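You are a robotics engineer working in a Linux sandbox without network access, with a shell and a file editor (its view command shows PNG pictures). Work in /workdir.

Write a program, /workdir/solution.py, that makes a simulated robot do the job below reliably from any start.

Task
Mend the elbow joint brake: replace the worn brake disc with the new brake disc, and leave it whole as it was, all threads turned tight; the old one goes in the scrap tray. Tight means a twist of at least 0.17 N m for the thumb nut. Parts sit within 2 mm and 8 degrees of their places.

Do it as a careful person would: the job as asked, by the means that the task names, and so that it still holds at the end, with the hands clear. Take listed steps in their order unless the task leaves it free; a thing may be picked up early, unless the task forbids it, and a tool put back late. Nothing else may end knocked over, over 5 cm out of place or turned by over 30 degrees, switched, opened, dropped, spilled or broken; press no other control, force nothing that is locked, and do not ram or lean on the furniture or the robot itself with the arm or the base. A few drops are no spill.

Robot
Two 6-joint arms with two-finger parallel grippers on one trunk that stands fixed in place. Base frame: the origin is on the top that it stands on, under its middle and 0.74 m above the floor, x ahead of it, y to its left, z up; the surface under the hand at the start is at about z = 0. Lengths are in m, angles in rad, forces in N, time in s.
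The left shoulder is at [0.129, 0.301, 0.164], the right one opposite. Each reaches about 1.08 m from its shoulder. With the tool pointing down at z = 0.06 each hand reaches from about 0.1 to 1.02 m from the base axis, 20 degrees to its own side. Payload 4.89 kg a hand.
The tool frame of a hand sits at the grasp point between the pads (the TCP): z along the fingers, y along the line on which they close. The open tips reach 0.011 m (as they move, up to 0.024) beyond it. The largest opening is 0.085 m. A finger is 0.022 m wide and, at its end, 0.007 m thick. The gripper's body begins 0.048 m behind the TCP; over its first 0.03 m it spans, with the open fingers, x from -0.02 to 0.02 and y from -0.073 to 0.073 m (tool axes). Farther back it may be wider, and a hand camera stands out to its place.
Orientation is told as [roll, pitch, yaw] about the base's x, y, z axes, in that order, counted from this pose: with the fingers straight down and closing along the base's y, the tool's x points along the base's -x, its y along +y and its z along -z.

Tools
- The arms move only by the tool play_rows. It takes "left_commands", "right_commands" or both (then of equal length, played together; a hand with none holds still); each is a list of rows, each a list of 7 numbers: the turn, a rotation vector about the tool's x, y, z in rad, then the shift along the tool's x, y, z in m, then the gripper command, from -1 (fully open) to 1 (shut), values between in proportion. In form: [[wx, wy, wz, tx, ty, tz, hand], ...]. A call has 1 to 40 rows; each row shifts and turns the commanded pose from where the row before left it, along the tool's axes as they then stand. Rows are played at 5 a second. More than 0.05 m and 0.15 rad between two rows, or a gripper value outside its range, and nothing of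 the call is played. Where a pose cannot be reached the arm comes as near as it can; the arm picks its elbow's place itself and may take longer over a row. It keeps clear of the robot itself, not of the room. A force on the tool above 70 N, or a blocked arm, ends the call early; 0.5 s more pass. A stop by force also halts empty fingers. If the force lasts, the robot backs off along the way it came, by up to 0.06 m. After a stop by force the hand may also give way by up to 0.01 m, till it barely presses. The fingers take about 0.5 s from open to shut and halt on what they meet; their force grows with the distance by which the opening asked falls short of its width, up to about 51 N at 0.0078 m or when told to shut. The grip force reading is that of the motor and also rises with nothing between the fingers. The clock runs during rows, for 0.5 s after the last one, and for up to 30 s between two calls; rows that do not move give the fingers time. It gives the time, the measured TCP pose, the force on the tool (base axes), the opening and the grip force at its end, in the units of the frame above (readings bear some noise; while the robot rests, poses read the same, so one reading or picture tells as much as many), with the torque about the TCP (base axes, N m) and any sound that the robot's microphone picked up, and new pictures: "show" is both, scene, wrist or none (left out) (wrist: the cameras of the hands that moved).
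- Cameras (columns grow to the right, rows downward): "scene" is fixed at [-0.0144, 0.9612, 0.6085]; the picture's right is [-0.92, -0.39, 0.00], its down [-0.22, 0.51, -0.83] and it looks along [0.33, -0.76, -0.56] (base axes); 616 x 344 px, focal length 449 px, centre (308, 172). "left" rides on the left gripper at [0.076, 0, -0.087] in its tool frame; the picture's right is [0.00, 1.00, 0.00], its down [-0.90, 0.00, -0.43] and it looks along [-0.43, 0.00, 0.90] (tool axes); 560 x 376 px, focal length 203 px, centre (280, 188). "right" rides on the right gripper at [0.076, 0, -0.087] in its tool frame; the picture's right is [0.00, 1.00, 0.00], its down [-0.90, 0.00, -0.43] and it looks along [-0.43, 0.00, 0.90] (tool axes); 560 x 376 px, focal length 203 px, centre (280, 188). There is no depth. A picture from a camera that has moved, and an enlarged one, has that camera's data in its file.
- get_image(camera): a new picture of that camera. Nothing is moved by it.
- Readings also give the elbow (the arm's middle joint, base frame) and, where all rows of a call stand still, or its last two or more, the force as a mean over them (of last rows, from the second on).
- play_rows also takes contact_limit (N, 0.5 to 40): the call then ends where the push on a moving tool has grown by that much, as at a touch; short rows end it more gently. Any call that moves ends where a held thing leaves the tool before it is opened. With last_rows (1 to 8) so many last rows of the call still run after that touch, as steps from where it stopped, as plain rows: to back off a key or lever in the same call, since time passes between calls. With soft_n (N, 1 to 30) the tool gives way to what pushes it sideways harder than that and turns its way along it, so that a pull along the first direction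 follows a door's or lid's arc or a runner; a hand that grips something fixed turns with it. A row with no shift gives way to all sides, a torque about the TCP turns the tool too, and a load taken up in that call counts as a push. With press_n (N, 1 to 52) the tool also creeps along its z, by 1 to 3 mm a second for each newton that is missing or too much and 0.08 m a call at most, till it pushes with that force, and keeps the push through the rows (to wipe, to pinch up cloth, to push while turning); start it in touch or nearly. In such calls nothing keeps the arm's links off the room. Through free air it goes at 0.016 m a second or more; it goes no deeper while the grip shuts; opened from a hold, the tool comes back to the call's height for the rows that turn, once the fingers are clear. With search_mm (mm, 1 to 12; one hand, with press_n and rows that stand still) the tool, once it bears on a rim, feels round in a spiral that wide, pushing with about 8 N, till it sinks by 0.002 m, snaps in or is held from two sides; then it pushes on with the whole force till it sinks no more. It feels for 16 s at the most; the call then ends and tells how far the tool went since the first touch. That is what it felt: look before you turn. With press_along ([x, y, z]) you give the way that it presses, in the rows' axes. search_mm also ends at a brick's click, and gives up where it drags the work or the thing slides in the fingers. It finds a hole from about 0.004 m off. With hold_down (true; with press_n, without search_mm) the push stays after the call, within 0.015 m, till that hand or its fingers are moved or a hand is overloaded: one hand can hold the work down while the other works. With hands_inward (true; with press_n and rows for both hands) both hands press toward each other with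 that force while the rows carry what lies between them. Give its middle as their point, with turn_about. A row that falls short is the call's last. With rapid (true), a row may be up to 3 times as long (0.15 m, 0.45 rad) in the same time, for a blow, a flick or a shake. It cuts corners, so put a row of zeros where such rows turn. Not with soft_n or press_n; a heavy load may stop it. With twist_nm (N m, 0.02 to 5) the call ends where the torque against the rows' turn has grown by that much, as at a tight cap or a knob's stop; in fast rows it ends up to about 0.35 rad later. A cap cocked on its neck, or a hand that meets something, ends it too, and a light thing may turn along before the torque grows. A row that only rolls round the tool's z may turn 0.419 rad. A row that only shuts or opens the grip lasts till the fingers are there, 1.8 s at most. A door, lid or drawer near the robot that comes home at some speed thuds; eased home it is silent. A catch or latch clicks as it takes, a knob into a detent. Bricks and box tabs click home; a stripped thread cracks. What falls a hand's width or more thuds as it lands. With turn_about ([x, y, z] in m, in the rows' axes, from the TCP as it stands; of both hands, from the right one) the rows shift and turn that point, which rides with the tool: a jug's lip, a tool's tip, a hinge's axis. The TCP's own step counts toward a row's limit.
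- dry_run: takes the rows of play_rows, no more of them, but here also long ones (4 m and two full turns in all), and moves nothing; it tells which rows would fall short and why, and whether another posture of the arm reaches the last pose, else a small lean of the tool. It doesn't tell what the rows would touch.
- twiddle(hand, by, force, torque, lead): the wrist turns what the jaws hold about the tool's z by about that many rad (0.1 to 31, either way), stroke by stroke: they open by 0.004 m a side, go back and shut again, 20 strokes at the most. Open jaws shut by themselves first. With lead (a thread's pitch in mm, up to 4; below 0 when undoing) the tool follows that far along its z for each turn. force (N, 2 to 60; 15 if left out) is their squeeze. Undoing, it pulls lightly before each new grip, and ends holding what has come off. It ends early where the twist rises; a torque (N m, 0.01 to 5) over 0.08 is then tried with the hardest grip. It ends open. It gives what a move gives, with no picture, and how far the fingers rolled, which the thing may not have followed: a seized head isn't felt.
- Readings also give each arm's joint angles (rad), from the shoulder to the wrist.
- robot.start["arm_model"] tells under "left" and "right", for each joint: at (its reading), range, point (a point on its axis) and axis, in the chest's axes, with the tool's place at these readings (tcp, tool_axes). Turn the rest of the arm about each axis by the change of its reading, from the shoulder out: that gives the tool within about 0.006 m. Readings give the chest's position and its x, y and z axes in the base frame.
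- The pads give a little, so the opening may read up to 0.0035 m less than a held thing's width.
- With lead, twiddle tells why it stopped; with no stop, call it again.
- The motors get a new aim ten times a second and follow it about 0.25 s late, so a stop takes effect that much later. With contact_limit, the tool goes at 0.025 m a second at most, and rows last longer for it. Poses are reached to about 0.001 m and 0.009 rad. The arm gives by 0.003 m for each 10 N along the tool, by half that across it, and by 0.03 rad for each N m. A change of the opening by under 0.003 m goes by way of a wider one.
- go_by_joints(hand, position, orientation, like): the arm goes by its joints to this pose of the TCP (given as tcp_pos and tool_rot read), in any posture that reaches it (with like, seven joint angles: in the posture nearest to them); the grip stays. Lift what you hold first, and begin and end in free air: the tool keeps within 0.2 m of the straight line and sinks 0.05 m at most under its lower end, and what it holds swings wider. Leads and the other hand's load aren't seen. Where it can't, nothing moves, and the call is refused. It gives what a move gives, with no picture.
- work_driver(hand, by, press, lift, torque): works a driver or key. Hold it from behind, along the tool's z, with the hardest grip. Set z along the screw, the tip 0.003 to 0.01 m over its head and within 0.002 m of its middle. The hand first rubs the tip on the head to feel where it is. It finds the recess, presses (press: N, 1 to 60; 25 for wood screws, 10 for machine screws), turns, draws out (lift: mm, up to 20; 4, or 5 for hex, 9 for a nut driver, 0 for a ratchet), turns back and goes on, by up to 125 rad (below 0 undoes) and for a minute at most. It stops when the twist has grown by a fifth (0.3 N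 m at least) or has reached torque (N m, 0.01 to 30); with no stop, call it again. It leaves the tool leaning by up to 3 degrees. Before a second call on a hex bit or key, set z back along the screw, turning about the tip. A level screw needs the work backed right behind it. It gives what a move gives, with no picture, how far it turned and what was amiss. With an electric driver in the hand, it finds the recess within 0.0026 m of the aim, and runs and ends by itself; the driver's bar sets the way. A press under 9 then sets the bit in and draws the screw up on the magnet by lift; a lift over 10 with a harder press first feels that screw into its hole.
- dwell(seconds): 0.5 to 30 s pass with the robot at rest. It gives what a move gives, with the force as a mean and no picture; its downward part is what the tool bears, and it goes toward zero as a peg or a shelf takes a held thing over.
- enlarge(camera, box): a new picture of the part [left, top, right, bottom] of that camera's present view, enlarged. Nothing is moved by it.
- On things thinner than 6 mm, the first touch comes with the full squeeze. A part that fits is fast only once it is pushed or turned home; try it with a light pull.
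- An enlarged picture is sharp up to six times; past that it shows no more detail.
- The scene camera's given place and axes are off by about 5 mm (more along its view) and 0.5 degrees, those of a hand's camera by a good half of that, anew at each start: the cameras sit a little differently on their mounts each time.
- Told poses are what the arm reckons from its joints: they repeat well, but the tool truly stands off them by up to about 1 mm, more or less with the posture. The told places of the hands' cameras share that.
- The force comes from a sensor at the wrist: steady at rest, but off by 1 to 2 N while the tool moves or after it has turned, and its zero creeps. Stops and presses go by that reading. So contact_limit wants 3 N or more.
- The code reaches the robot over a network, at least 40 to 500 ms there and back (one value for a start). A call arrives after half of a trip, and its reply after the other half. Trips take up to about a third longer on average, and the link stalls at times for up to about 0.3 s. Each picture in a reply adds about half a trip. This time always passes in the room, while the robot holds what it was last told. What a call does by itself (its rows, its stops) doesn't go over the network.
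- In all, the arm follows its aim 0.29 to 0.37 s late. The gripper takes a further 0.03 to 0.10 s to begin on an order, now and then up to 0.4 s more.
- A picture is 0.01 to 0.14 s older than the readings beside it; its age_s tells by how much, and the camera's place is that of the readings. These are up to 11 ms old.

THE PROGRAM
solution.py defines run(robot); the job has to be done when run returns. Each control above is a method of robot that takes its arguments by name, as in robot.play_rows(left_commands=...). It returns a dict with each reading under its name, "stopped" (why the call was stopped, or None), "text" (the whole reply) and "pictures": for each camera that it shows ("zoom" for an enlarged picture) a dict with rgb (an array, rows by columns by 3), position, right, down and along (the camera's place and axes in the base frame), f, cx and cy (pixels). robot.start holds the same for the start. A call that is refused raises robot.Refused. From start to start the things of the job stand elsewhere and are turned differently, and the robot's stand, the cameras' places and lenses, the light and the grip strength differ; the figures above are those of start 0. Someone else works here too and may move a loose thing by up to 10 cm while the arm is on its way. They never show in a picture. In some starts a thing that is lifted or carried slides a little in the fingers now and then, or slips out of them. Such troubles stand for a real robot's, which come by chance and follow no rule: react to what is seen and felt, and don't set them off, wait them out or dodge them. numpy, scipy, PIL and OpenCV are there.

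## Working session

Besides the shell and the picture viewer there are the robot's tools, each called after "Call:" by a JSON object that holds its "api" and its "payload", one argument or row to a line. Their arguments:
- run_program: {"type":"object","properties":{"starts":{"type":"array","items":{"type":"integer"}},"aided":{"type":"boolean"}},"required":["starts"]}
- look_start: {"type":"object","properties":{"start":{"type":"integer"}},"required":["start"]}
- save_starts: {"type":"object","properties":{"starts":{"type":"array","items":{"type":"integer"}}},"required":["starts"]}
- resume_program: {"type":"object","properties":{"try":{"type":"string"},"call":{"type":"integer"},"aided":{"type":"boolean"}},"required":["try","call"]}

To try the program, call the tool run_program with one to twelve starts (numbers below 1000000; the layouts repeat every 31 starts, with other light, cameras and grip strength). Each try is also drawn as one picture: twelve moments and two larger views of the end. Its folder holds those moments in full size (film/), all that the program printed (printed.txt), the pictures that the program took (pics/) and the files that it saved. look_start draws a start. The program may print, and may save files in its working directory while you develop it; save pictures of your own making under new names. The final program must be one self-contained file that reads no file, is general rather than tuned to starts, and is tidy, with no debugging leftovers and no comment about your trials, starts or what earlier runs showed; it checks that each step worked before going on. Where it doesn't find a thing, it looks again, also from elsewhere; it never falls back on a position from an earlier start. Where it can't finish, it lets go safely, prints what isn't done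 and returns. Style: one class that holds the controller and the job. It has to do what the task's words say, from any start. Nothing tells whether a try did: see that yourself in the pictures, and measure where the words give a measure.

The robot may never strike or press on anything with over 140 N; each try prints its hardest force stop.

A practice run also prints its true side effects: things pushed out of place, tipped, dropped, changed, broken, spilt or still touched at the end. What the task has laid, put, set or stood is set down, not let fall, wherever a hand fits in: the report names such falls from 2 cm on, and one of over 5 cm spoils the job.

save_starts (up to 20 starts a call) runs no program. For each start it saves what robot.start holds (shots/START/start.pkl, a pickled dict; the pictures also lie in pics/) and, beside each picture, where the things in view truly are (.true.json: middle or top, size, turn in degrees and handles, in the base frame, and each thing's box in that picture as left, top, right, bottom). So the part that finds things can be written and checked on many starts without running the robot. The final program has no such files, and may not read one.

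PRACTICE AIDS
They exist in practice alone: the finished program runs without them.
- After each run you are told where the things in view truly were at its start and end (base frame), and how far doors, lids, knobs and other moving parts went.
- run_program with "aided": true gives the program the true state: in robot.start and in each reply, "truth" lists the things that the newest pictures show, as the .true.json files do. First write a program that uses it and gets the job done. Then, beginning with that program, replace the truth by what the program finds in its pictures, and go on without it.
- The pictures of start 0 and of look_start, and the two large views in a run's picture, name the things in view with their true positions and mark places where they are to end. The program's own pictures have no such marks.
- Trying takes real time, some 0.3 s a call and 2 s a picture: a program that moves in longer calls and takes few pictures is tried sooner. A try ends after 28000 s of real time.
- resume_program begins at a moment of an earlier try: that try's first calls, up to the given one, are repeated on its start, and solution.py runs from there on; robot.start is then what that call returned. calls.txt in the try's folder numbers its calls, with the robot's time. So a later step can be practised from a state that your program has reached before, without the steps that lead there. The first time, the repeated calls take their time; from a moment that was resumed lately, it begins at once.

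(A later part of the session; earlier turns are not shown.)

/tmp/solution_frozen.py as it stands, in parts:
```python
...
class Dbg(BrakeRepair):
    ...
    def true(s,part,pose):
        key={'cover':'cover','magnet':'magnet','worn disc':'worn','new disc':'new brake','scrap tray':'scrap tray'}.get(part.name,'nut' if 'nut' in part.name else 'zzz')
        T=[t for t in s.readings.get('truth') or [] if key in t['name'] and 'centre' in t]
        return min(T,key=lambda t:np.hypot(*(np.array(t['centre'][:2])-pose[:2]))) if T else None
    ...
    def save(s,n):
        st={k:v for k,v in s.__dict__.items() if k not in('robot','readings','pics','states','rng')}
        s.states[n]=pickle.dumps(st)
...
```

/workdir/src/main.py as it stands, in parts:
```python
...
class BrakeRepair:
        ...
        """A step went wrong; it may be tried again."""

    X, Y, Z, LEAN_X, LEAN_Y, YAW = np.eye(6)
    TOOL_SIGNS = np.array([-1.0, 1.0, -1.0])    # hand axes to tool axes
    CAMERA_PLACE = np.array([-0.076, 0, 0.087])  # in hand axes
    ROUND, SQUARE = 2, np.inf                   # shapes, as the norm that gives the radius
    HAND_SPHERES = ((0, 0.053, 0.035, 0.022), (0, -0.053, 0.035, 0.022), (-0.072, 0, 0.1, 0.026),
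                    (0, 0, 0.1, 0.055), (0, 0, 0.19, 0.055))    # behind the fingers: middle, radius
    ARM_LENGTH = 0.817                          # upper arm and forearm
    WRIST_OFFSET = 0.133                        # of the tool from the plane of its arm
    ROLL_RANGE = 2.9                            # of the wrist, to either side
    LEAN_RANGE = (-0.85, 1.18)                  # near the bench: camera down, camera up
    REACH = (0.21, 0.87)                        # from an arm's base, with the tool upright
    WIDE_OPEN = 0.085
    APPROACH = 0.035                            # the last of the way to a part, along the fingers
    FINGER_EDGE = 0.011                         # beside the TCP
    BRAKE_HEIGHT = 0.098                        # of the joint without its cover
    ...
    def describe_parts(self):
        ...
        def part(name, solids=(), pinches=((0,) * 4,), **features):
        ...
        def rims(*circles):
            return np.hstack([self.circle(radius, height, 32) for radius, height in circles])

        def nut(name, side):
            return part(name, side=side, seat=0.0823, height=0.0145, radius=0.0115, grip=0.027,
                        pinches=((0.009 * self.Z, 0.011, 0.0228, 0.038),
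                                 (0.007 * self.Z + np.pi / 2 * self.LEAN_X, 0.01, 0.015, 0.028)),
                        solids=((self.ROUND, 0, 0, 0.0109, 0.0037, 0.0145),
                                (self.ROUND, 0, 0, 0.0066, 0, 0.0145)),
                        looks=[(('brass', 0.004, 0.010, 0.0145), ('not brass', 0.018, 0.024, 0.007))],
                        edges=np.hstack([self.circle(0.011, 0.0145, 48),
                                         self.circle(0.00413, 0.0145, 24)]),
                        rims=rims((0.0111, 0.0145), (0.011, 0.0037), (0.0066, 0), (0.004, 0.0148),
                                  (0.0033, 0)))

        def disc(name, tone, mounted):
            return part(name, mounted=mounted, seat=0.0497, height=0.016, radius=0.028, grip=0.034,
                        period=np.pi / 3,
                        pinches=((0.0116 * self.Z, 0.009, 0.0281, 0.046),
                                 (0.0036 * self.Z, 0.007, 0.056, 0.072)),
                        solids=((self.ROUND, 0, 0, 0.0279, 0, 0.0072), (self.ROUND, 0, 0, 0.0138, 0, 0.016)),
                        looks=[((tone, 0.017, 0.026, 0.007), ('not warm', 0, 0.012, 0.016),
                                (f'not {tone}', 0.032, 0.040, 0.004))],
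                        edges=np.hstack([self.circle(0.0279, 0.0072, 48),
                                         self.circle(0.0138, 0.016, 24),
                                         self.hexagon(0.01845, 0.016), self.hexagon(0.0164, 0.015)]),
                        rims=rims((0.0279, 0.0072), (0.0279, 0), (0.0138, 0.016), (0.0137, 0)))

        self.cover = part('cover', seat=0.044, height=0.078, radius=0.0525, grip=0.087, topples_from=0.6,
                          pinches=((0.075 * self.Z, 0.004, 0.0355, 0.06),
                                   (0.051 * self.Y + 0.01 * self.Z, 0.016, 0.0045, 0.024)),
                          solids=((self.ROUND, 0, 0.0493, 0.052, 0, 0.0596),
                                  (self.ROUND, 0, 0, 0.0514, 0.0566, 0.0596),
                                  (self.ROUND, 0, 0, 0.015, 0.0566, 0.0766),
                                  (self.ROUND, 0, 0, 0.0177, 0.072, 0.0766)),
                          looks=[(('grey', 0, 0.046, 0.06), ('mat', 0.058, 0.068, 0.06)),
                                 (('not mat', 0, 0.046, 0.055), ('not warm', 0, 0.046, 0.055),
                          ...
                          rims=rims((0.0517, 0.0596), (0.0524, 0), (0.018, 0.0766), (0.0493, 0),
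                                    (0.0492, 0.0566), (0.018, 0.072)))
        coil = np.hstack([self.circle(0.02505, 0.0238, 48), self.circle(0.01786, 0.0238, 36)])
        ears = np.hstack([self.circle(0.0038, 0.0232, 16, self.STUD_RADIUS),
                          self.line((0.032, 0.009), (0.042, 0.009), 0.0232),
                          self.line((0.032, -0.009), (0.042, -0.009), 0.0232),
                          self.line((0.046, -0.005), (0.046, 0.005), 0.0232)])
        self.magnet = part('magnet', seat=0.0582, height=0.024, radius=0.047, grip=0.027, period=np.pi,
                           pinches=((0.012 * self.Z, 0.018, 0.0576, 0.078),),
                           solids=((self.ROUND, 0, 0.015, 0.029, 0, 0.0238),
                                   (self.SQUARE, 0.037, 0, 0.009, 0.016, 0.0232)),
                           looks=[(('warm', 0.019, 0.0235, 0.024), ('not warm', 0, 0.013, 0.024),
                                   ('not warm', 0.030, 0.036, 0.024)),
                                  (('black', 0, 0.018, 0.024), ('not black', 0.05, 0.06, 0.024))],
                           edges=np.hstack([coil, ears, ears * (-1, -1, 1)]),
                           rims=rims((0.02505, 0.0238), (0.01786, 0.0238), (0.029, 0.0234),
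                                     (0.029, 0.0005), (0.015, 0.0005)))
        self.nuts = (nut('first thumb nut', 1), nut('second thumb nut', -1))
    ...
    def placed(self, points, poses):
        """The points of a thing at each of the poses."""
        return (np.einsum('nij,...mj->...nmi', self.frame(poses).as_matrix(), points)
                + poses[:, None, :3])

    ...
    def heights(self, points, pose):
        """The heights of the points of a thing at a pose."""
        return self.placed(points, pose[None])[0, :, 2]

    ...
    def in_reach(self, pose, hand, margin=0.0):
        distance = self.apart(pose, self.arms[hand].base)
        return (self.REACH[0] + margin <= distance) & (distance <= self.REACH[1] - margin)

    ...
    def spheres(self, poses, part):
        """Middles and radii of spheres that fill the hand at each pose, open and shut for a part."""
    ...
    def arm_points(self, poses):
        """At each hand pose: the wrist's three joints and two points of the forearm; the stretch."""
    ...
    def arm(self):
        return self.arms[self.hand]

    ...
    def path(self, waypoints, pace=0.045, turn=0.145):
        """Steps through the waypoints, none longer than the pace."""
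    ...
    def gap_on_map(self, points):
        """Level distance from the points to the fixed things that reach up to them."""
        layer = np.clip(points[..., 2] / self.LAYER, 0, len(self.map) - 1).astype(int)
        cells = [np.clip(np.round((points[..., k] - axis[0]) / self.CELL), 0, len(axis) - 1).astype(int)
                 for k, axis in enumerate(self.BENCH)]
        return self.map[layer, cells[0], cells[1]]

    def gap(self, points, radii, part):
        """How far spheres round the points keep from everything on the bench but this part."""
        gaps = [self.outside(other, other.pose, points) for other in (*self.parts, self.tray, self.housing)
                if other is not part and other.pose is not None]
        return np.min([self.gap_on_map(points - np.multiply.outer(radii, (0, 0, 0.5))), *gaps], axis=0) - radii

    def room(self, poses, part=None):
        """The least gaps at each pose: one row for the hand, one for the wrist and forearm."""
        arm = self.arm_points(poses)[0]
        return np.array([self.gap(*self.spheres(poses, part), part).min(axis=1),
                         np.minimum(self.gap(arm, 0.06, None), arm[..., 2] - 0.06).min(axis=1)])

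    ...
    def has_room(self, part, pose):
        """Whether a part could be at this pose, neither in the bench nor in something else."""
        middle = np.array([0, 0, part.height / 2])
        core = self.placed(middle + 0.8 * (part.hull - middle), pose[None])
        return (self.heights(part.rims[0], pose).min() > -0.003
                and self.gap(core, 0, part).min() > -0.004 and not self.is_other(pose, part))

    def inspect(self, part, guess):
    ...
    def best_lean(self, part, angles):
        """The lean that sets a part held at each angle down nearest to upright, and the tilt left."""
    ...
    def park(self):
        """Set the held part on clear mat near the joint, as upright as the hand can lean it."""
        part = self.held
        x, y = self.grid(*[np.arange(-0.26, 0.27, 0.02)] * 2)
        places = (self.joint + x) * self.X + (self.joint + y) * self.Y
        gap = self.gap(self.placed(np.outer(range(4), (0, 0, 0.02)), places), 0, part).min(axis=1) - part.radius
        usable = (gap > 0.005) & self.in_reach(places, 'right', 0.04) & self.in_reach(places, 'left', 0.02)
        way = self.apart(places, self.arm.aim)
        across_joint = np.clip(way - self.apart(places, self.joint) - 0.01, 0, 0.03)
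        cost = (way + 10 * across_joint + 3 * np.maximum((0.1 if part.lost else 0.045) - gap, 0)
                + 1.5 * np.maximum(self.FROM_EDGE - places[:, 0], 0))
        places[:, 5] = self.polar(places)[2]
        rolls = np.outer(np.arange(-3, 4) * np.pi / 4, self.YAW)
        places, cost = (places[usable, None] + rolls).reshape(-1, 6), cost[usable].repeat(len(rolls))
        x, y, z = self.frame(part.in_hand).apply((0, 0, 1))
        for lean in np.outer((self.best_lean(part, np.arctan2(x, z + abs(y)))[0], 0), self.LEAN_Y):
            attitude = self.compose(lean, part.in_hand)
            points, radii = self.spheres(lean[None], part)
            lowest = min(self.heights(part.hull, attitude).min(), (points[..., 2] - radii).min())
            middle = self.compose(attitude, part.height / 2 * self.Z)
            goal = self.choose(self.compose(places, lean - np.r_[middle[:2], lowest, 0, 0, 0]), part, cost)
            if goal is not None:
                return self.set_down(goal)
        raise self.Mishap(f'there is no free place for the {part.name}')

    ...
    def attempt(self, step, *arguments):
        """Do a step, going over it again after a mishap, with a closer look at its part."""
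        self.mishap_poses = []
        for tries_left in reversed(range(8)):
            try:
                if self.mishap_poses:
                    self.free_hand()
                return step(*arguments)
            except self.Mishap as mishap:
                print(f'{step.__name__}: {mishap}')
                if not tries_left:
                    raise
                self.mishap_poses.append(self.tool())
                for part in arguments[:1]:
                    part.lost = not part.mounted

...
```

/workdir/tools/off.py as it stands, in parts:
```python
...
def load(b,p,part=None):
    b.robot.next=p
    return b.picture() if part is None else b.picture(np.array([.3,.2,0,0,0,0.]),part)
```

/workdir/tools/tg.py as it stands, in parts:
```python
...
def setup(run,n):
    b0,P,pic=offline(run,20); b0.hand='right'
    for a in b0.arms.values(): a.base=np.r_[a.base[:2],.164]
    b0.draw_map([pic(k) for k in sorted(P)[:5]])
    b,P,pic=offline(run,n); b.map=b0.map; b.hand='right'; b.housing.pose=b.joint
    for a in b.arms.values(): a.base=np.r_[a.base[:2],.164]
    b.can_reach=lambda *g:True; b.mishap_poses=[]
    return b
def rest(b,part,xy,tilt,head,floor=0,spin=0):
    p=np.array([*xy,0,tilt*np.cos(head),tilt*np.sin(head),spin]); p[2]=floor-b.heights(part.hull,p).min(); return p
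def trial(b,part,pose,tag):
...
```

```bash
cd /workdir && cat > tools/fa.py <<'E'
import sys; sys.path[:0]=['tools','.']
from tg import *
for run,n,p in (('026_start3',150,(334.5,121.2,41.2,.454,-.758,.515)),('022_start11',200,(491.9,116.6,23.0,.726,.634,-.851)),('024_start14',400,(427.4,105.5,63.5,-.025,1.185,.016)),('024_start14',400,(429,105.4,51.3,-.023,1.178,.017))):
    try: b=setup(run,n)
    except Exception as e: print(run,e); continue
    pose=np.array(p)*np.r_[[.001]*3,1,1,1]
    pts,st=b.arm_points(pose[None])
    print(run,'joint',b.joint[:2].round(3),'base',b.arm.base,'stretch',st.round(3))
    print(np.c_[pts[0],b.gap_on_map(pts[0]),b.gap(pts,0.06,None)[0]].round(3))
    print([(q.name,q.pose[:3].round(3).tolist()) for q in b.parts])
E
python tools/fa.py; for r in 026_start3 022_start11 024_start14; do python - <<E
import json
import glob
t=json.load(open('shots/%s/pics/000_scene.true.json'%'$r'.split('start')[1])) if glob.glob('shots/%s/pics/000_scene.true.json'%'$r'.split('start')[1]) else None
if t:
    for x in (t if isinstance(t,list) else t.get('things',t)): print('$r',{k:v for k,v in x.items() if k!='box'})
E
done | cut -c1-220 | head -60
```

```text
026_start3 joint [0.322 0.225] base [ 0.0599 -0.4201  0.164 ] stretch [0.458]
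[[ 0.174  0.025  0.195  0.15   0.07 ]
 [ 0.139 -0.033  0.121  0.1    0.04 ]
 [ 0.253 -0.102  0.121  0.2    0.14 ]
 [ 0.234 -0.133  0.217  0.165  0.105]
 [ 0.215 -0.164  0.312  1.     0.075]]
[('cover', [0.163, 0.206, 0.0]), ('first thumb nut', [0.306, 0.121, 0.106]), ('second thumb nut', [0.322, 0.261, 0.082]), ('magnet', [0.322, 0.225, 0.058]), ('worn disc', [0.322, 0.225, 0.05]), ('new disc', [0.396, 0.372, 0.0])]
022_start11 joint [0.324 0.225] base [ 0.0602 -0.4201  0.164 ] stretch [0.709]
[[ 0.623 -0.033  0.161  0.07   0.01 ]
 [ 0.539 -0.069  0.201  0.035 -0.025]
 [ 0.591 -0.191  0.201  0.    -0.06 ]
 [ 0.521 -0.222  0.269  0.005 -0.055]
 [ 0.45  -0.252  0.336  1.     0.401]]
[('cover', [0.184, 0.126, 0.0]), ('first thumb nut', [0.344, 0.105, 0.0]), ('second thumb nut', [0.425, 0.105, 0.018]), ('magnet', [0.324, 0.225, 0.058]), ('worn disc', [0.324, 0.225, 0.05]), ('new disc', [0.208, 0.231, 0.0])]
024_start14 joint [0.322 0.225] base [ 0.0601 -0.4199  0.164 ] stretch [0.911]
[[ 0.652  0.11   0.155  0.086  0.026]
 [ 0.615  0.087  0.245  0.095  0.035]
 [ 0.686 -0.025  0.245  0.057 -0.003]
 [ 0.604 -0.077  0.277  0.035 -0.025]
 [ 0.522 -0.129  0.308  1.    -0.05 ]]
[('cover', [0.163, 0.185, 0.0]), ('first thumb nut', [0.323, 0.344, 0.0]), ('second thumb nut', [0.302, 0.104, 0.0]), ('magnet', [0.311, 0.431, 0.051]), ('worn disc', [0.311, 0.477, 0.004]), ('new disc', [0.322, 0.225, 0.05])]
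024_start14 joint [0.322 0.225] base [ 0.0601 -0.4199  0.164 ] stretch [0.91]
[[ 0.653  0.11   0.144  0.083  0.023]
 [ 0.616  0.087  0.234  0.095  0.035]
 [ 0.687 -0.026  0.234  0.057 -0.003]
 [ 0.605 -0.077  0.267  0.035 -0.025]
 [ 0.523 -0.129  0.301  1.    -0.055]]
[('cover', [0.163, 0.185, 0.0]), ('first thumb nut', [0.323, 0.344, 0.0]), ('second thumb nut', [0.302, 0.104, 0.0]), ('magnet', [0.311, 0.431, 0.051]), ('worn disc', [0.311, 0.477, 0.004]), ('new disc', [0.322, 0.225, 0.05])]
026_start3 {'name': 'new brake disc', 'centre': [0.397, 0.372, 0.008], 'size': [0.056, 0.056, 0.016], 'yaw': -172.0, 'tilt': 0, 'foot_top_z': [0.0, 0.016]}
026_start3 {'name': 'joint cover', 'centre': [0.323, 0.225, 0.083], 'size': [0.105, 0.105, 0.078], 'yaw': -90.0, 'tilt': 0, 'foot_top_z': [0.044, 0.122]}
026_start3 {'name': 'scrap', 'top': [0.331, 0.51, 0.004], 'size': [0.104, 0.094], 'yaw': -122.0}
026_start3 {'name': 'scrap tray', 'centre': [0.331, 0.51, 0.011], 'size': [0.11, 0.1, 0.022], 'yaw': -122.0, 'tilt': 0, 'foot_top_z': [0.0, 0.022]}
026_start3 {'name': 'leaflet', 'centre': [0.611, 0.412, 0.133], 'size': [0.42, 0.193, 0.265], 'yaw': -94.0, 'tilt': 0, 'foot_top_z': [0.0, 0.265]}
026_start3 {'name': 'legend plate', 'centre': [0.358, -0.06, 0.018], 'size': [0.058, 0.058, 0.003], 'yaw': -90.0, 'tilt': 0, 'foot_top_z': [0.016, 0.019]}
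026_start3 {'name': 'red contact block', 'centre': [0.263, -0.07, 0.022], 'size': [0.012, 0.034, 0.044], 'yaw': -90.0, 'tilt': 0, 'foot_top_z': [0.0, 0.044]}
026_start3 {'name': 'green contact block', 'centre': [0.263, -0.115, 0.022], 'size': [0.012, 0.034, 0.044], 'yaw': -90.0, 'tilt': 0, 'foot_top_z': [0.0, 0.044]}
026_start3 {'name': 'cable gland', 'centre': [0.356, -0.152, 0.01], 'size': [0.034, 0.026, 0.021], 'yaw': -75.0, 'tilt': 0, 'foot_top_z': [0.0, 0.021]}
026_start3 {'name': 'red contact block', 'centre': [0.263, -0.16, 0.022], 'size': [0.012, 0.034, 0.044], 'yaw': -90.0, 'tilt': 0, 'foot_top_z': [0.0, 0.044]}
022_start11 {'name': 'new brake disc', 'centre': [0.207, 0.232, 0.008], 'size': [0.056, 0.056, 0.016], 'yaw': -98.0, 'tilt': 0, 'foot_top_z': [0.0, 0.016]}
022_start11 {'name': 'joint cover', 'centre': [0.323, 0.225, 0.083], 'size': [0.105, 0.105, 0.078], 'yaw': -90.0, 'tilt': 0, 'foot_top_z': [0.044, 0.122]}
022_start11 {'name': 'scrap', 'top': [0.286, 0.399, 0.004], 'size': [0.104, 0.094], 'yaw': -63.0}
022_start11 {'name': 'leaflet', 'centre': [0.597, 0.381, 0.133], 'size': [0.42, 0.193, 0.265], 'yaw': -100.0, 'tilt': 0, 'foot_top_z': [0.0, 0.265]}
022_start11 {'name': 'legend plate', 'centre': [0.358, -0.06, 0.018], 'size': [0.058, 0.058, 0.003], 'yaw': -90.0, 'tilt': 0, 'foot_top_z': [0.016, 0.019]}
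022_start11 {'name': 'cable gland', 'centre': [0.356, -0.152, 0.01], 'size': [0.034, 0.026, 0.021], 'yaw': -75.0, 'tilt': 0, 'foot_top_z': [0.0, 0.021]}
022_start11 {'name': 'scrap tray', 'centre': [0.286, 0.399, 0.011], 'size': [0.11, 0.1, 0.022], 'yaw': -63.0, 'tilt': 0, 'foot_top_z': [0.0, 0.022]}
022_start11 {'name': 'red contact block', 'centre': [0.263, -0.07, 0.022], 'size': [0.012, 0.034, 0.044], 'yaw': -90.0, 'tilt': 0, 'foot_top_z': [0.0, 0.044]}
022_start11 {'name': 'green contact block', 'centre': [0.263, -0.115, 0.022], 'size': [0.012, 0.034, 0.044], 'yaw': -90.0, 'tilt': 0, 'foot_top_z': [0.0, 0.044]}
024_start14 {'name': 'new brake disc', 'centre': [0.203, 0.298, 0.008], 'size': [0.056, 0.056, 0.016], 'yaw': 36.0, 'tilt': 0, 'foot_top_z': [0.0, 0.016]}
024_start14 {'name': 'joint cover', 'centre': [0.323, 0.225, 0.083], 'size': [0.105, 0.105, 0.078], 'yaw': -90.0, 'tilt': 0, 'foot_top_z': [0.044, 0.122]}
024_start14 {'name': 'scrap', 'top': [0.314, 0.482, 0.004], 'size': [0.104, 0.094], 'yaw': -106.0}
024_start14 {'name': 'leaflet', 'centre': [0.559, 0.393, 0.133], 'size': [0.42, 0.193, 0.265], 'yaw': -83.0, 'tilt': 0, 'foot_top_z': [0.0, 0.265]}
024_start14 {'name': 'legend plate', 'centre': [0.358, -0.06, 0.018], 'size': [0.058, 0.058, 0.003], 'yaw': -90.0, 'tilt': 0, 'foot_top_z': [0.016, 0.019]}
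024_start14 {'name': 'cable gland', 'centre': [0.356, -0.152, 0.01], 'size': [0.034, 0.026, 0.021], 'yaw': -75.0, 'tilt': 0, 'foot_top_z': [0.0, 0.021]}
024_start14 {'name': 'scrap tray', 'centre': [0.314, 0.482, 0.011], 'size': [0.11, 0.1, 0.022], 'yaw': -106.0, 'tilt': 0, 'foot_top_z': [0.0, 0.022]}
024_start14 {'name': 'red contact block', 'centre': [0.263, -0.07, 0.022], 'size': [0.012, 0.034, 0.044], 'yaw': -90.0, 'tilt': 0, 'foot_top_z': [0.0, 0.044]}
024_start14 {'name': 'green contact block', 'centre': [0.263, -0.115, 0.022], 'size': [0.012, 0.034, 0.044], 'yaw': -90.0, 'tilt': 0, 'foot_top_z': [0.0, 0.044]}
024_start14 {'name': 'red contact block', 'centre': [0.263, -0.16, 0.022], 'size': [0.012, 0.034, 0.044], 'yaw': -90.0, 'tilt': 0, 'foot_top_z': [0.0, 0.044]}
024_start14 {'name': 'leaflet', 'centre': [0.622, -0.315, 0.133], 'size': [0.42, 0.193, 0.265], 'yaw': -90.0, 'tilt': 0, 'foot_top_z': [0.0, 0.265]}
```

```bash
cd /workdir && python - <<'E'
import sys,json; sys.path[:0]=['tools','.']
from tg import *
b=setup('026_start3',150)
xs=np.arange(.14,.38,.01); ys=np.arange(-.02,-.22,-.01)
print('      ',' '.join(f'{x*100:2.0f}' for x in xs))
for y in ys:
    row=[]
    for x in xs:
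        h=[k for k in range(15) if b.gap_on_map(np.array([[x,y,k*.02+.001]]))[0]<=0]
        row.append(f'{(max(h)*2 if h else 0):2d}' if h else ' .')
    print(f'{y:6.2f}',' '.join(row))
seen={}
for p in pickle.load(open('runs/026_start3/pics.pkl','rb')):
    for t in p['truth'] or []:
        if 'centre' in t and t['centre'][1]<0.02: seen[(t['name'],tuple(np.round(t['centre'],2)))]=t
for t in seen.values(): print({k:v for k,v in t.items() if k!='box'})
E
```

```text
       14 15 16 17 18 19 20 21 22 23 24 25 26 27 28 29 30 31 32 33 34 35 36 37
 -0.02  .  .  .  .  .  .  .  .  .  .  .  .  .  .  .  .  .  .  .  .  .  .  .  .
 -0.03  .  .  .  .  .  .  .  .  .  .  .  .  .  .  .  .  .  .  .  .  .  .  .  .
 -0.04  .  .  .  .  .  .  .  .  .  .  .  .  .  .  .  .  .  .  .  .  4  4  4  4
 -0.05  .  .  .  .  .  .  .  .  .  .  .  .  .  .  .  .  .  .  .  .  4  4  4  4
 -0.06  .  .  .  .  .  .  .  .  .  .  .  .  .  .  .  .  .  .  .  .  4  4  4  4
 -0.07  .  .  .  .  .  .  .  .  .  .  .  4  4  4  4  .  .  .  .  .  4  4  4  2
 -0.08  .  .  .  .  .  .  .  .  .  .  .  4  4  4  4  .  .  .  .  .  2  2  2  2
 -0.09  .  .  .  .  .  .  .  .  .  .  .  .  .  .  .  .  .  .  .  .  .  2  2  2
 -0.10  .  .  .  .  .  .  .  .  .  .  .  .  .  .  .  .  .  .  .  .  .  .  .  .
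 -0.11  .  .  .  .  .  .  .  .  .  .  .  .  0  0  0  .  .  .  .  .  .  .  .  .
 -0.12  .  .  .  .  .  .  .  .  .  .  .  .  .  .  .  .  .  .  .  .  .  .  .  .
 -0.13  .  .  .  .  .  .  .  .  .  .  .  .  .  .  .  .  .  .  .  .  .  .  .  .
 -0.14  .  .  .  .  .  .  .  .  .  .  .  .  .  .  .  .  .  .  .  .  .  2  2  0
 -0.15  .  .  .  .  .  .  .  .  .  .  .  .  4  4  4  .  .  .  .  .  .  2  2  0
 -0.16  .  .  .  .  .  .  .  .  .  .  .  4  4  4  4  .  .  .  .  .  .  0  2  0
 -0.17  .  .  .  .  .  .  .  .  .  .  .  2  2  4  4  .  .  .  .  .  .  .  0  0
 -0.18  .  .  .  .  .  .  .  .  .  .  .  2  2  2  2  .  .  .  .  .  .  .  .  .
 -0.19  .  .  .  .  .  .  .  .  .  .  .  .  2  2  .  .  .  .  .  .  .  .  .  .
 -0.20  .  .  .  .  .  .  .  .  .  .  .  .  0  0  .  .  .  .  .  .  .  .  .  .
 -0.21  .  .  .  .  .  .  .  .  .  .  .  .  .  .  .  .  .  .  .  .  .  .  .  .
{'name': 'red contact block', 'centre': [0.263, -0.07, 0.022], 'size': [0.012, 0.034, 0.044], 'yaw': -90.0, 'tilt': 0, 'foot_top_z': [0.0, 0.044]}
{'name': 'legend plate', 'centre': [0.358, -0.06, 0.018], 'size': [0.058, 0.058, 0.003], 'yaw': -90.0, 'tilt': 0, 'foot_top_z': [0.016, 0.019]}
{'name': 'green contact block', 'centre': [0.263, -0.115, 0.022], 'size': [0.012, 0.034, 0.044], 'yaw': -90.0, 'tilt': 0, 'foot_top_z': [0.0, 0.044]}
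{'name': 'red contact block', 'centre': [0.263, -0.16, 0.022], 'size': [0.012, 0.034, 0.044], 'yaw': -90.0, 'tilt': 0, 'foot_top_z': [0.0, 0.044]}
{'name': 'cable gland', 'centre': [0.356, -0.152, 0.01], 'size': [0.034, 0.026, 0.021], 'yaw': -75.0, 'tilt': 0, 'foot_top_z': [0.0, 0.021]}
{'name': 'green contact block', 'centre': [0.265, -0.114, 0.022], 'size': [0.012, 0.034, 0.044], 'yaw': -91.0, 'tilt': 0, 'foot_top_z': [0.0, 0.044]}
```

View /workdir/runs/026_start3/pics/006_right.png

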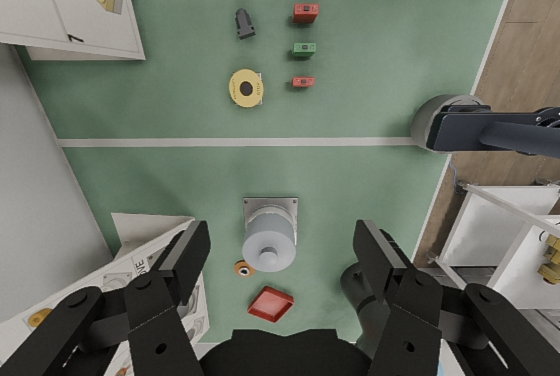

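```bash
cd /workdir && python - <<'E'
import json,glob,collections
c=collections.defaultdict(set)
for f in glob.glob('shots/*/pics/*.true.json'):
    t=json.load(open(f))
    for x in (t if isinstance(t,list) else t.get('things',t)):
        if 'foot_top_z' in x: c[x['name']].add(x['foot_top_z'][1])
for k,v in c.items(): print(k,sorted(v))
E
cat tools/ed.py; grep -n "no hand\|ANY.*worn\|DROP" runs/026_start2/log.txt | cut -c1-250 | head -20
```

```text
new brake disc [0.016]
joint cover [0.122]
scrap tray [0.022]
leaflet [0.265]
legend plate [0.019]
red contact block [0.044]
green contact block [0.044]
cable gland [0.021]
s=open('/workdir/src/main.py').read()
def rep(a,b,n=1):
    global s
    assert s.count(a)==n,(a,s.count(a)); s=s.replace(a,b)
def between(a,b,new):
    global s
    i=s.index(a); j=s.index(b,i); s=s[:i]+new+s[j:]
def save():
    open('/workdir/src/main.py','w').write(s)
    open('/workdir/solution.py','w').write(s+open('/workdir/tools/dbg.py').read())
26:DROP cover from joint [0.0, -0.0, 73.0] TRUE [0.273, 0.275, 0.084] y-90.0 t0 [0.045, 0.123]
206:DROP magnet from joint [105.0, -199.0, 106.0] TRUE [0.372, 0.137, 0.012] y-142.0 t0 [0.0, 0.024]
246:   ANY 347 worn disc from [431.0, 310.0, 29.0] mid [433.5, 323.6, 27.4] tilt 91 share 0.14 22.3s TRUE [0.433, 0.323, 0.028] y29.0 t90 [-0.005, 0.061]
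250:   ANY 359 worn disc from [345.0, 254.0, 5.0] mid [349.2, 254.4, 29.7] tilt 116 share 0.02 22.8s TRUE [0.433, 0.323, 0.028] y29.0 t90 [-0.005, 0.061]
257:   ANY 383 worn disc from [385.0, 184.0, 2.0] mid [381.4, 168.6, 22.7] tilt 134 share 0.02 22.5s TRUE [0.433, 0.323, 0.028] y29.0 t90 [-0.005, 0.061]
265:MISHAP call 403 no hand can get at the worn disc
275:   ANY 428 worn disc from [433.0, 313.0, 29.0] mid [433.5, 324.2, 26.1] tilt 90 share 0.15 18.9s TRUE [0.433, 0.323, 0.028] y29.0 t90 [-0.005, 0.061]
283:MISHAP call 448 no hand can get at the worn disc
293:   ANY 473 worn disc from [434.0, 307.0, 29.0] mid [433.6, 323.4, 27.3] tilt 90 share 0.09 18.9s TRUE [0.433, 0.323, 0.028] y29.0 t90 [-0.005, 0.061]
300:   ANY 497 worn disc from [434.0, 323.0, 17.0] mid [433.3, 323.7, 26.7] tilt 90 share 0.13 19.4s TRUE [0.433, 0.323, 0.028] y29.0 t90 [-0.005, 0.061]
304:   ANY 509 worn disc from [346.0, 275.0, 20.0] mid [333.3, 274.6, 35.5] tilt 91 share 0.03 19.4s TRUE [0.433, 0.323, 0.028] y29.0 t90 [-0.005, 0.061]
312:MISHAP call 529 no hand can get at the worn disc
322:   ANY 554 worn disc from [431.0, 311.0, 29.0] mid [433.2, 323.4, 27.5] tilt 90 share 0.11 22.3s TRUE [0.433, 0.323, 0.028] y29.0 t90 [-0.005, 0.061]
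330:   ANY 566 worn disc from [431.0, 279.0, -4.0] mid [442.1, 291.6, 35.5] tilt 118 share 0.07 23.4s TRUE [0.433, 0.323, 0.028] y29.0 t90 [-0.005, 0.061]
337:   ANY 594 worn disc from [335.0, 315.0, -1.0] mid [334.1, 296.7, 29.3] tilt 74 share 0.02 23.1s TRUE [0.433, 0.323, 0.028] y29.0 t90 [-0.005, 0.061]
345:MISHAP call 612 no hand can get at the worn disc
355:   ANY 637 worn disc from [433.0, 308.0, 29.0] mid [433.5, 323.4, 27.5] tilt 91 share 0.14 21.6s TRUE [0.433, 0.323, 0.028] y29.0 t90 [-0.005, 0.061]
362:   ANY 661 worn disc from [433.0, 324.0, 11.0] mid [433.6, 323.6, 27.0] tilt 90 share 0.17 23.2s TRUE [0.433, 0.323, 0.028] y29.0 t90 [-0.005, 0.061]
370:MISHAP call 681 no hand can get at the worn disc
380:   ANY 706 worn disc from [434.0, 311.0, 29.0] mid [433.4, 323.8, 26.8] tilt 90 share 0.16 21.7s TRUE [0.433, 0.323, 0.028] y29.0 t90 [-0.005, 0.061]
```

```bash
cd /workdir && cp src/main.py src/main_v5.py && python - <<'E'
import sys; sys.path.insert(0,'tools'); from ed import *
rep("""    ARM_LENGTH = 0.817 ""","""    ARM_RADII = np.array([0.06, 0.06, 0.085, 0.06, 0.06])       # round its points
    ARM_FLOOR = 0.045                           # the arm stays above small things, seen or not
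    ARM_LENGTH = 0.817 """)
rep("""        return np.array([self.gap(*self.spheres(poses, part), part).min(axis=1),
                         np.minimum(self.gap(arm, 0.06, None), arm[..., 2] - 0.06).min(axis=1)])""",
"""        above = arm[..., 2] - self.ARM_RADII - self.ARM_FLOOR
        return np.array([self.gap(*self.spheres(poses, part), part).min(axis=1),
                         np.minimum(self.gap(arm, self.ARM_RADII, None), above).min(axis=1)])""")
rep("""                                 (0.0036 * self.Z, 0.007, 0.056, 0.072)),""",
"""                                 (0.0036 * self.Z, 0.007, 0.056, 0.072),
                                 (0.022 * self.Y + 0.0036 * self.Z + across, 0.01, 0.0072, 0.032)),""")
rep("""(0.007 * self.Z + np.pi / 2 * self.LEAN_X, 0.01, 0.015, 0.028)),""","""(0.007 * self.Z + across, 0.01, 0.015, 0.028)),""")
rep("""pinches=((0.012 * self.Z, 0.018, 0.0576, 0.078),),""","""pinches=((0.012 * self.Z, 0.018, 0.0576, 0.078),
                                    (0.022 * self.Y + 0.012 * self.Z + across, 0.012, 0.0238, 0.04)),""")
rep("""        self.cover = part('cover',""","""        across = np.pi / 2 * self.LEAN_X
        self.cover = part('cover',""")
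rep("""        usable = (gap > 0.005) & self.in_reach(places, 'right', 0.04) & self.in_reach(places, 'left', 0.02)
""","""        usable = ((gap > 0.005) & (places[:, 0] > self.FROM_EDGE / 2)
                  & self.in_reach(places, 'right', 0.04) & self.in_reach(places, 'left', 0.02))
""")
rep("""        for lean in np.outer((self.best_lean(part, np.arctan2(x, z + abs(y)))[0], 0), self.LEAN_Y):
""","""        best_lean = self.best_lean(part, np.arctan2(x, z + abs(y)))[0] * self.LEAN_Y
        for lean in np.outer((1, 0.65, 0), best_lean):
""")
rep("reversed(range(8))","reversed(range(12))")
rep("""        core = self.placed(middle + 0.8 * (part.hull - middle), pose[None])
        return (self.heights(part.rims[0], pose).min() > -0.003
""","""        core = self.placed(middle + 0.8 * (part.hull - middle), pose[None])
        return (self.heights(part.rims[0], pose).min() > -0.003
                and self.gap_on_map(core.mean(axis=1))[0] > part.height / 2 - 0.018
""")
save()
E
cat > tools/t2.py <<'E'
import sys; sys.path[:0]=['tools','.']
from tg import *
b=setup('026_start2',404)
print(b.worn_disc.pose)
pose=b.worn_disc.pose.copy()
trial(b,b.worn_disc,pose,'disc')
b=setup('026_start3',150); n=b.nuts[0]
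trial(b,n,rest(b,n,(.347,.124),np.pi-.02,0),'nut')
E
OMP_NUM_THREADS=1 python tools/t2.py; OMP_NUM_THREADS=1 python tools/tg.py 026_start3 150
```

```text
[ 0.27306795  0.27624832  0.10530386  0.00101439 -0.00299515 -1.56665077]
disc: pinch 0 n=1128 cost 0.11 lean -0 tilt 0 roll -0.0 room [26.0, 198.0] | park [0.22 0.18] lean -0 roll 0.0 room [11.0, 108.0] part tilt 0 low -0.0 route z 149 0.5s 0.1s
nut: pinch 0 n=184 cost 0.67 lean -39 tilt 39 roll 0.2 room [14.0, 23.0] | park [ 0.53 -0.02] lean 68 roll 1.5 room [32.0, 5.0] part tilt 72 low 6.7 route z 54 0.5s 0.2s
[ 0.322  0.225  0.     0.     0.    -1.564] [('cover', False, [0.163, 0.206, 0.0]), ('first thumb nut', False, [0.306, 0.121, 0.106]), ('second thumb nut', True, [0.322, 0.261, 0.082]), ('magnet', True, [0.322, 0.225, 0.058]), ('worn disc', True, [0.322, 0.225, 0.05]), ('new disc', False, [0.396, 0.372, 0.0])]
w disc flip: pinch 1 n=3120 cost 0.67 lean -20 tilt 20 roll 0.5 room [32.0, 35.0] | park [0.18 0.1 ] lean 68 roll -1.5 room [11.0, 14.0] part tilt 92 low 0.0 route z 53 1.2s 0.1s
w disc flip by joint: pinch 1 n=3120 cost 0.56 lean -40 tilt 40 roll 1.2 room [7.0, 30.0] | park [ 0.53 -0.02] lean 68 roll 1.5 room [21.0, 14.0] part tilt 72 low 0.0 route z 69 1.2s 0.1s
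w disc side: pinch 0 n=265 cost 0.13 lean -20 tilt 20 roll 1.1 room [40.0, 35.0] | park [0.18 0.1 ] lean 68 roll -1.5 room [20.0, 13.0] part tilt 2 low -0.0 route z 57 0.4s 0.1s
w disc side2: pinch 0 n=256 cost 0.14 lean -20 tilt 21 roll -2.3 room [11.0, 28.0] | park [0.18 0.1 ] lean 68 roll -1.5 room [20.0, 13.0] part tilt 2 low -0.0 route z 57 0.4s 0.1s
w disc t20: pinch 0 n=1105 cost 0.12 lean 0 tilt 4 roll 1.3 room [36.0, 83.0] | park [0.2 0.1] lean 20 roll -2.4 room [36.0, 55.0] part tilt 0 low -0.0 route z 52 0.5s 0.1s
magnet flip: pinch 0 n=2396 cost 0.66 lean -30 tilt 30 roll 1.3 room [6.0, 25.0] | park [ 0.11 -0.03] lean 68 roll -0.8 room [16.0, 13.0] part tilt 82 low 0.0 route z 75 0.7s 0.1s
magnet flip by joint: pinch 0 n=2396 cost 0.61 lean -40 tilt 40 roll 0.2 room [7.0, 18.0] | park [ 0.52 -0.02] lean 68 roll 1.5 room [32.0, 18.0] part tilt 72 low 0.0 route z 215 0.7s 0.1s
magnet side: pinch 0 n=519 cost 0.22 lean -10 tilt 10 roll 1.0 room [38.0, 88.0] | park [ 0.2  -0.02] lean 44 roll 0.8 room [26.0, 72.0] part tilt 36 low -0.0 route z 67 0.4s 0.1s
magnet side2: pinch 0 n=325 cost 0.24 lean -10 tilt 11 roll -2.3 room [32.0, 35.0] | park [ 0.2  -0.02] lean 44 roll 0.8 room [28.0, 73.0] part tilt 36 low -0.0 route z 70 0.4s 0.1s
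magnet t20: pinch 0 n=1974 cost 0.04 lean -20 tilt 20 roll 1.3 room [6.0, 90.0] | park [0.2  0.11] lean -0 roll 0.8 room [23.0, 65.0] part tilt 0 low 0.0 route z 57 0.6s 0.1s
mb nut flip: pinch 0 n=208 cost 0.61 lean -50 tilt 50 roll 2.4 room [6.0, 45.0] | park [0.18 0.1 ] lean 68 roll -1.5 room [17.0, 5.0] part tilt 62 low 6.5 route z 67 0.5s 0.2s
mb nut flip by joint: pinch 0 n=208 cost 0.73 lean -30 tilt 30 roll 0.7 room [5.0, 60.0] | park [0.18 0.1 ] lean 68 roll -1.5 room [17.0, 5.0] part tilt 82 low 7.1 route z 55 0.5s 0.2s
mb nut side: pinch 0 n=148 cost 0.06 lean -20 tilt 20 roll 1.1 room [7.0, 25.0] | park [0.18 0.1 ] lean 68 roll -1.5 room [16.0, 5.0] part tilt 2 low 4.9 route z 55 0.4s 0.2s
mb nut side2: pinch 0 n=98 cost 0.17 lean -0 tilt 6 roll -2.3 room [27.0, 46.0] | park [0.18 0.1 ] lean 68 roll -1.5 room [17.0, 5.0] part tilt 22 low 0.6 route z 40 0.4s 0.2s
mb nut t20: pinch 0 n=526 cost 0.07 lean 0 tilt 4 roll 1.3 room [11.0, 77.0] | park [0.21 0.1 ] lean 20 roll -1.6 room [26.0, 115.0] part tilt 0 low 0.4 route z 40 0.5s 0.2s
cover flip: pinch 1 n=1728 cost 0.66 lean -20 tilt 20 roll 0.2 room [45.0, 28.0] | park [0.16 0.16] lean 68 roll -0.1 room [32.0, 45.0] part tilt 92 low 0.0 route z 105 1.0s 0.1s
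cover flip by joint: pinch 1 n=1728 cost 0.64 lean -30 tilt 30 roll 1.8 room [13.0, 40.0] | park [0.15 0.18] lean 60 roll -0.1 room [43.0, 45.0] part tilt 90 low 0.0 route z 275 1.1s 0.1s
cover side: pinch 0 n=1310 cost 0.11 lean -17 tilt 34 roll 1.1 room [51.0, 50.0] | park [0.17 0.15] lean 68 roll 0.0 room [40.0, 53.0] part tilt 2 low -0.0 route z 105 0.5s 0.1s
cover side2: pinch 0 n=1310 cost 0.04 lean -20 tilt 21 roll -2.4 room [60.0, 50.0] | park [0.17 0.15] lean 68 roll 0.0 room [40.0, 53.0] part tilt 2 low -0.0 route z 105 0.5s 0.1s
cover t20: pinch 0 n=5902 cost 0.00 lean 0 tilt 1 roll -1.5 room [27.0, 120.0] | park [0.18 0.12] lean -20 roll 0.0 room [56.0, 37.0] part tilt 0 low -0.0 route z 128 0.9s 0.1s
nut plate up: pinch 0 n=4530 cost 0.12 lean -0 tilt 1 roll -0.4 room [4.0, 51.0] | park [0.31 0.37] lean -0 roll 0.0 room [36.0, 42.0] part tilt 0 low -0.0 route z 92 0.8s 0.2s
nut plate side: pinch 1 n=5624 cost 0.14 lean -5 tilt 5 roll 2.2 room [-1.0, 47.0] | park [0.3  0.36] lean 0 roll 0.0 room [37.0, 49.0] part tilt 90 low -0.0 route z 94 1.3s 0.2s
nut housing flip: pinch 0 n=7200 cost 0.85 lean -10 tilt 10 roll 2.2 room [0.0, 41.0] | park [ 0.54 -0.02] lean 68 roll 1.5 room [36.0, 12.0] part tilt 102 low 0.0 route z 116 1.1s 0.2s
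nut housing side: pinch 0 n=3280 cost 0.30 lean 0 tilt 3 roll 1.6 room [3.0, 90.0] | park [ 0.54 -0.02] lean 68 roll 1.6 room [36.0, 13.0] part tilt 22 low 0.0 route z 120 0.8s 0.2s
disc on shaft: pinch 1 n=7520 cost 0.02 lean -26 tilt 26 roll 1.4 room [-1.0, 49.0] | park [0.3  0.36] lean -10 roll 0.0 room [28.0, 69.0] part tilt 0 low 6.6 route z 133 1.8s 0.2s
disc flip on shaft: pinch 1 n=7416 cost 0.42 lean -58 tilt 59 roll 1.1 room [-2.0, 32.0] | park [0.19 0.1 ] lean 68 roll -1.5 room [14.0, 6.0] part tilt 42 low -0.0 route z 139 1.6s 0.1s
```

```bash
cd /workdir && python - <<'E'
import pickle
print(sorted(pickle.load(open('runs/026_start2/states.pkl','rb'))))
E
sed -n 400,406p runs/026_start2/calls.txt; sed -n 255,268p runs/026_start2/log.txt | cut -c1-200; echo "RESUME=('026_start2',403)" >> solution.py
```

```text
[0, 17, 26, 42, 112, 130, 191, 251, 270, 296, 326, 408, 453, 534, 617, 686, 731, 771, 773]
400 688.6 s dry_run
401 688.7 s dry_run
402 693.7 s play_rows
403 699.1 s play_rows
404 701.1 s play_rows
405 701.2 s dry_run
406 701.2 s dry_run
 385 t658 r examine/travel n11  p=359.4,181.1,169.7 r=-0.003,-0.001,-0.669 F=-4,1,-5 Tz=0.03 w=85.2
 388 t663 r examine/travel n22  p=359.4,180.7,169.3 r=-0.003,-0.000,2.480 F=1,-0,1 Tz=-0.05 w=85.2
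   ANY 383 worn disc from [385.0, 184.0, 2.0] mid [381.4, 168.6, 22.7] tilt 134 share 0.02 22.5s TRUE [0.433, 0.323, 0.028] y29.0 t90 [-0.005, 0.061]
 394 t688 r find_standing/travel n6  p=242.8,407.4,168.8 r=-0.006,-0.003,2.770 F=1,-1,1 Tz=-0.03 w=85.2
   FIT 396 find_standing scrap tray [285.1, 518.7, 0.0] [0.0, 0.0, 82.0] d=[-2.2, -1.6, 0.0] share 0.61 TRUE [0.286, 0.521, 0.011] y-98.0 t0 [0.0, 0.022]
   unreachable [0.283, 0.512, 0.043, 0.186, -0.073, 1.197]
   unreachable [0.28, 0.506, 0.077, 0.186, -0.073, -0.373]
   unreachable [0.283, 0.512, 0.043, 0.186, -0.073, 2.768]
 402 t694 r withdraw/travel n17  p=393.8,-75.4,350.4 r=0.003,0.004,0.513 F=-2,1,-2 Tz=0.0 w=85.2
 403 t699 l grasp/use n23  p=328.6,502.8,377.5 r=-0.003,0.003,0.794 F=0,2,2 Tz=0.05 w=12.0
MISHAP call 403 no hand can get at the worn disc
 404 t701 l free_hand/set_fingers n1  p=328.7,502.9,377.4 r=-0.001,0.004,0.794 F=-0,2,2 Tz=0.04 w=24.0
 409 t702 l withdraw/travel n1  p=328.7,502.9,397.3 r=-0.000,0.003,0.794 F=-1,2,2 Tz=0.05 w=24.0
 410 t708 l use/withdraw n23  p=-311.4,673.0,397.5 r=-0.002,0.001,2.847 F=-0,2,3 Tz=0.08 w=24.0
```

```bash
cd /workdir && sed -i "s/RESUME=('026_start2',403)/RESUME=('026_start2',408)/" solution.py && tail -2 solution.py
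```

```text
    finally: finish(d)
RESUME=('026_start2',408)
```

Call:
{"api": "resume_program", "payload": {
  "try": "026_start2",
  "call": 408,
  "aided": true
}}

```text
start 2: the program ran to its end; ended at 3673 s after 1767 calls; force stops 0; side effects: none; picture: runs/027_start2/film.png
truly, at the start (base frame, m): new brake disc middle [0.156, 0.148, 0.008], turned 178.0 degrees; joint cover middle [0.273, 0.275, 0.083], turned -90.0 degrees; scrap top [0.286, 0.521, 0.004], turned -98.0 degrees; legend plate middle [0.308, -0.01, 0.018], turned -90.0 degrees; scrap tray middle [0.286, 0.521, 0.011], turned -98.0 degrees; cable gland middle [0.306, -0.102, 0.01], turned -75.0 degrees; red contact block middle [0.213, -0.02, 0.022], turned -90.0 degrees; green contact block middle [0.213, -0.065, 0.022], turned -90.0 degrees; leaflet middle [0.526, 0.467, 0.133], turned -84.0 degrees; leaflet middle [0.572, -0.265, 0.133], turned -90.0 degrees; red contact block middle [0.213, -0.11, 0.022], turned -90.0 degrees
truly, at the end (base frame, m): joint cover middle [0.273, 0.275, 0.083], turned 63.0 degrees; worn brake disc middle [0.288, 0.521, 0.012], turned -154.0 degrees; scrap top [0.286, 0.521, 0.004], turned -98.0 degrees; legend plate middle [0.308, -0.01, 0.018], turned -90.0 degrees; cable gland middle [0.306, -0.102, 0.01], turned -75.0 degrees; leaflet middle [0.572, -0.265, 0.133], turned -90.0 degrees; green contact block middle [0.213, -0.065, 0.022], turned -90.0 degrees; red contact block middle [0.213, -0.11, 0.022], turned -90.0 degrees; red contact block middle [0.213, -0.02, 0.022], turned -90.0 degrees
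scrap: the fingers met something on the way to the worn disc
scrap: the fingers met something on the way to the worn disc
scrap: the right hand met something on its way down
scrap: the fingers met something on the way to the worn disc
scrap: the fingers met something on the way to the worn disc
scrap: the fingers met something on the way to the worn disc
scrap: the fingers met something on the way to the worn disc
scrap: the fingers met something on the way to the worn disc
scrap: the fingers met something on the way to the worn disc
scrap: the fingers did not close on the worn disc
scrap: the fingers did not close on the worn disc
```

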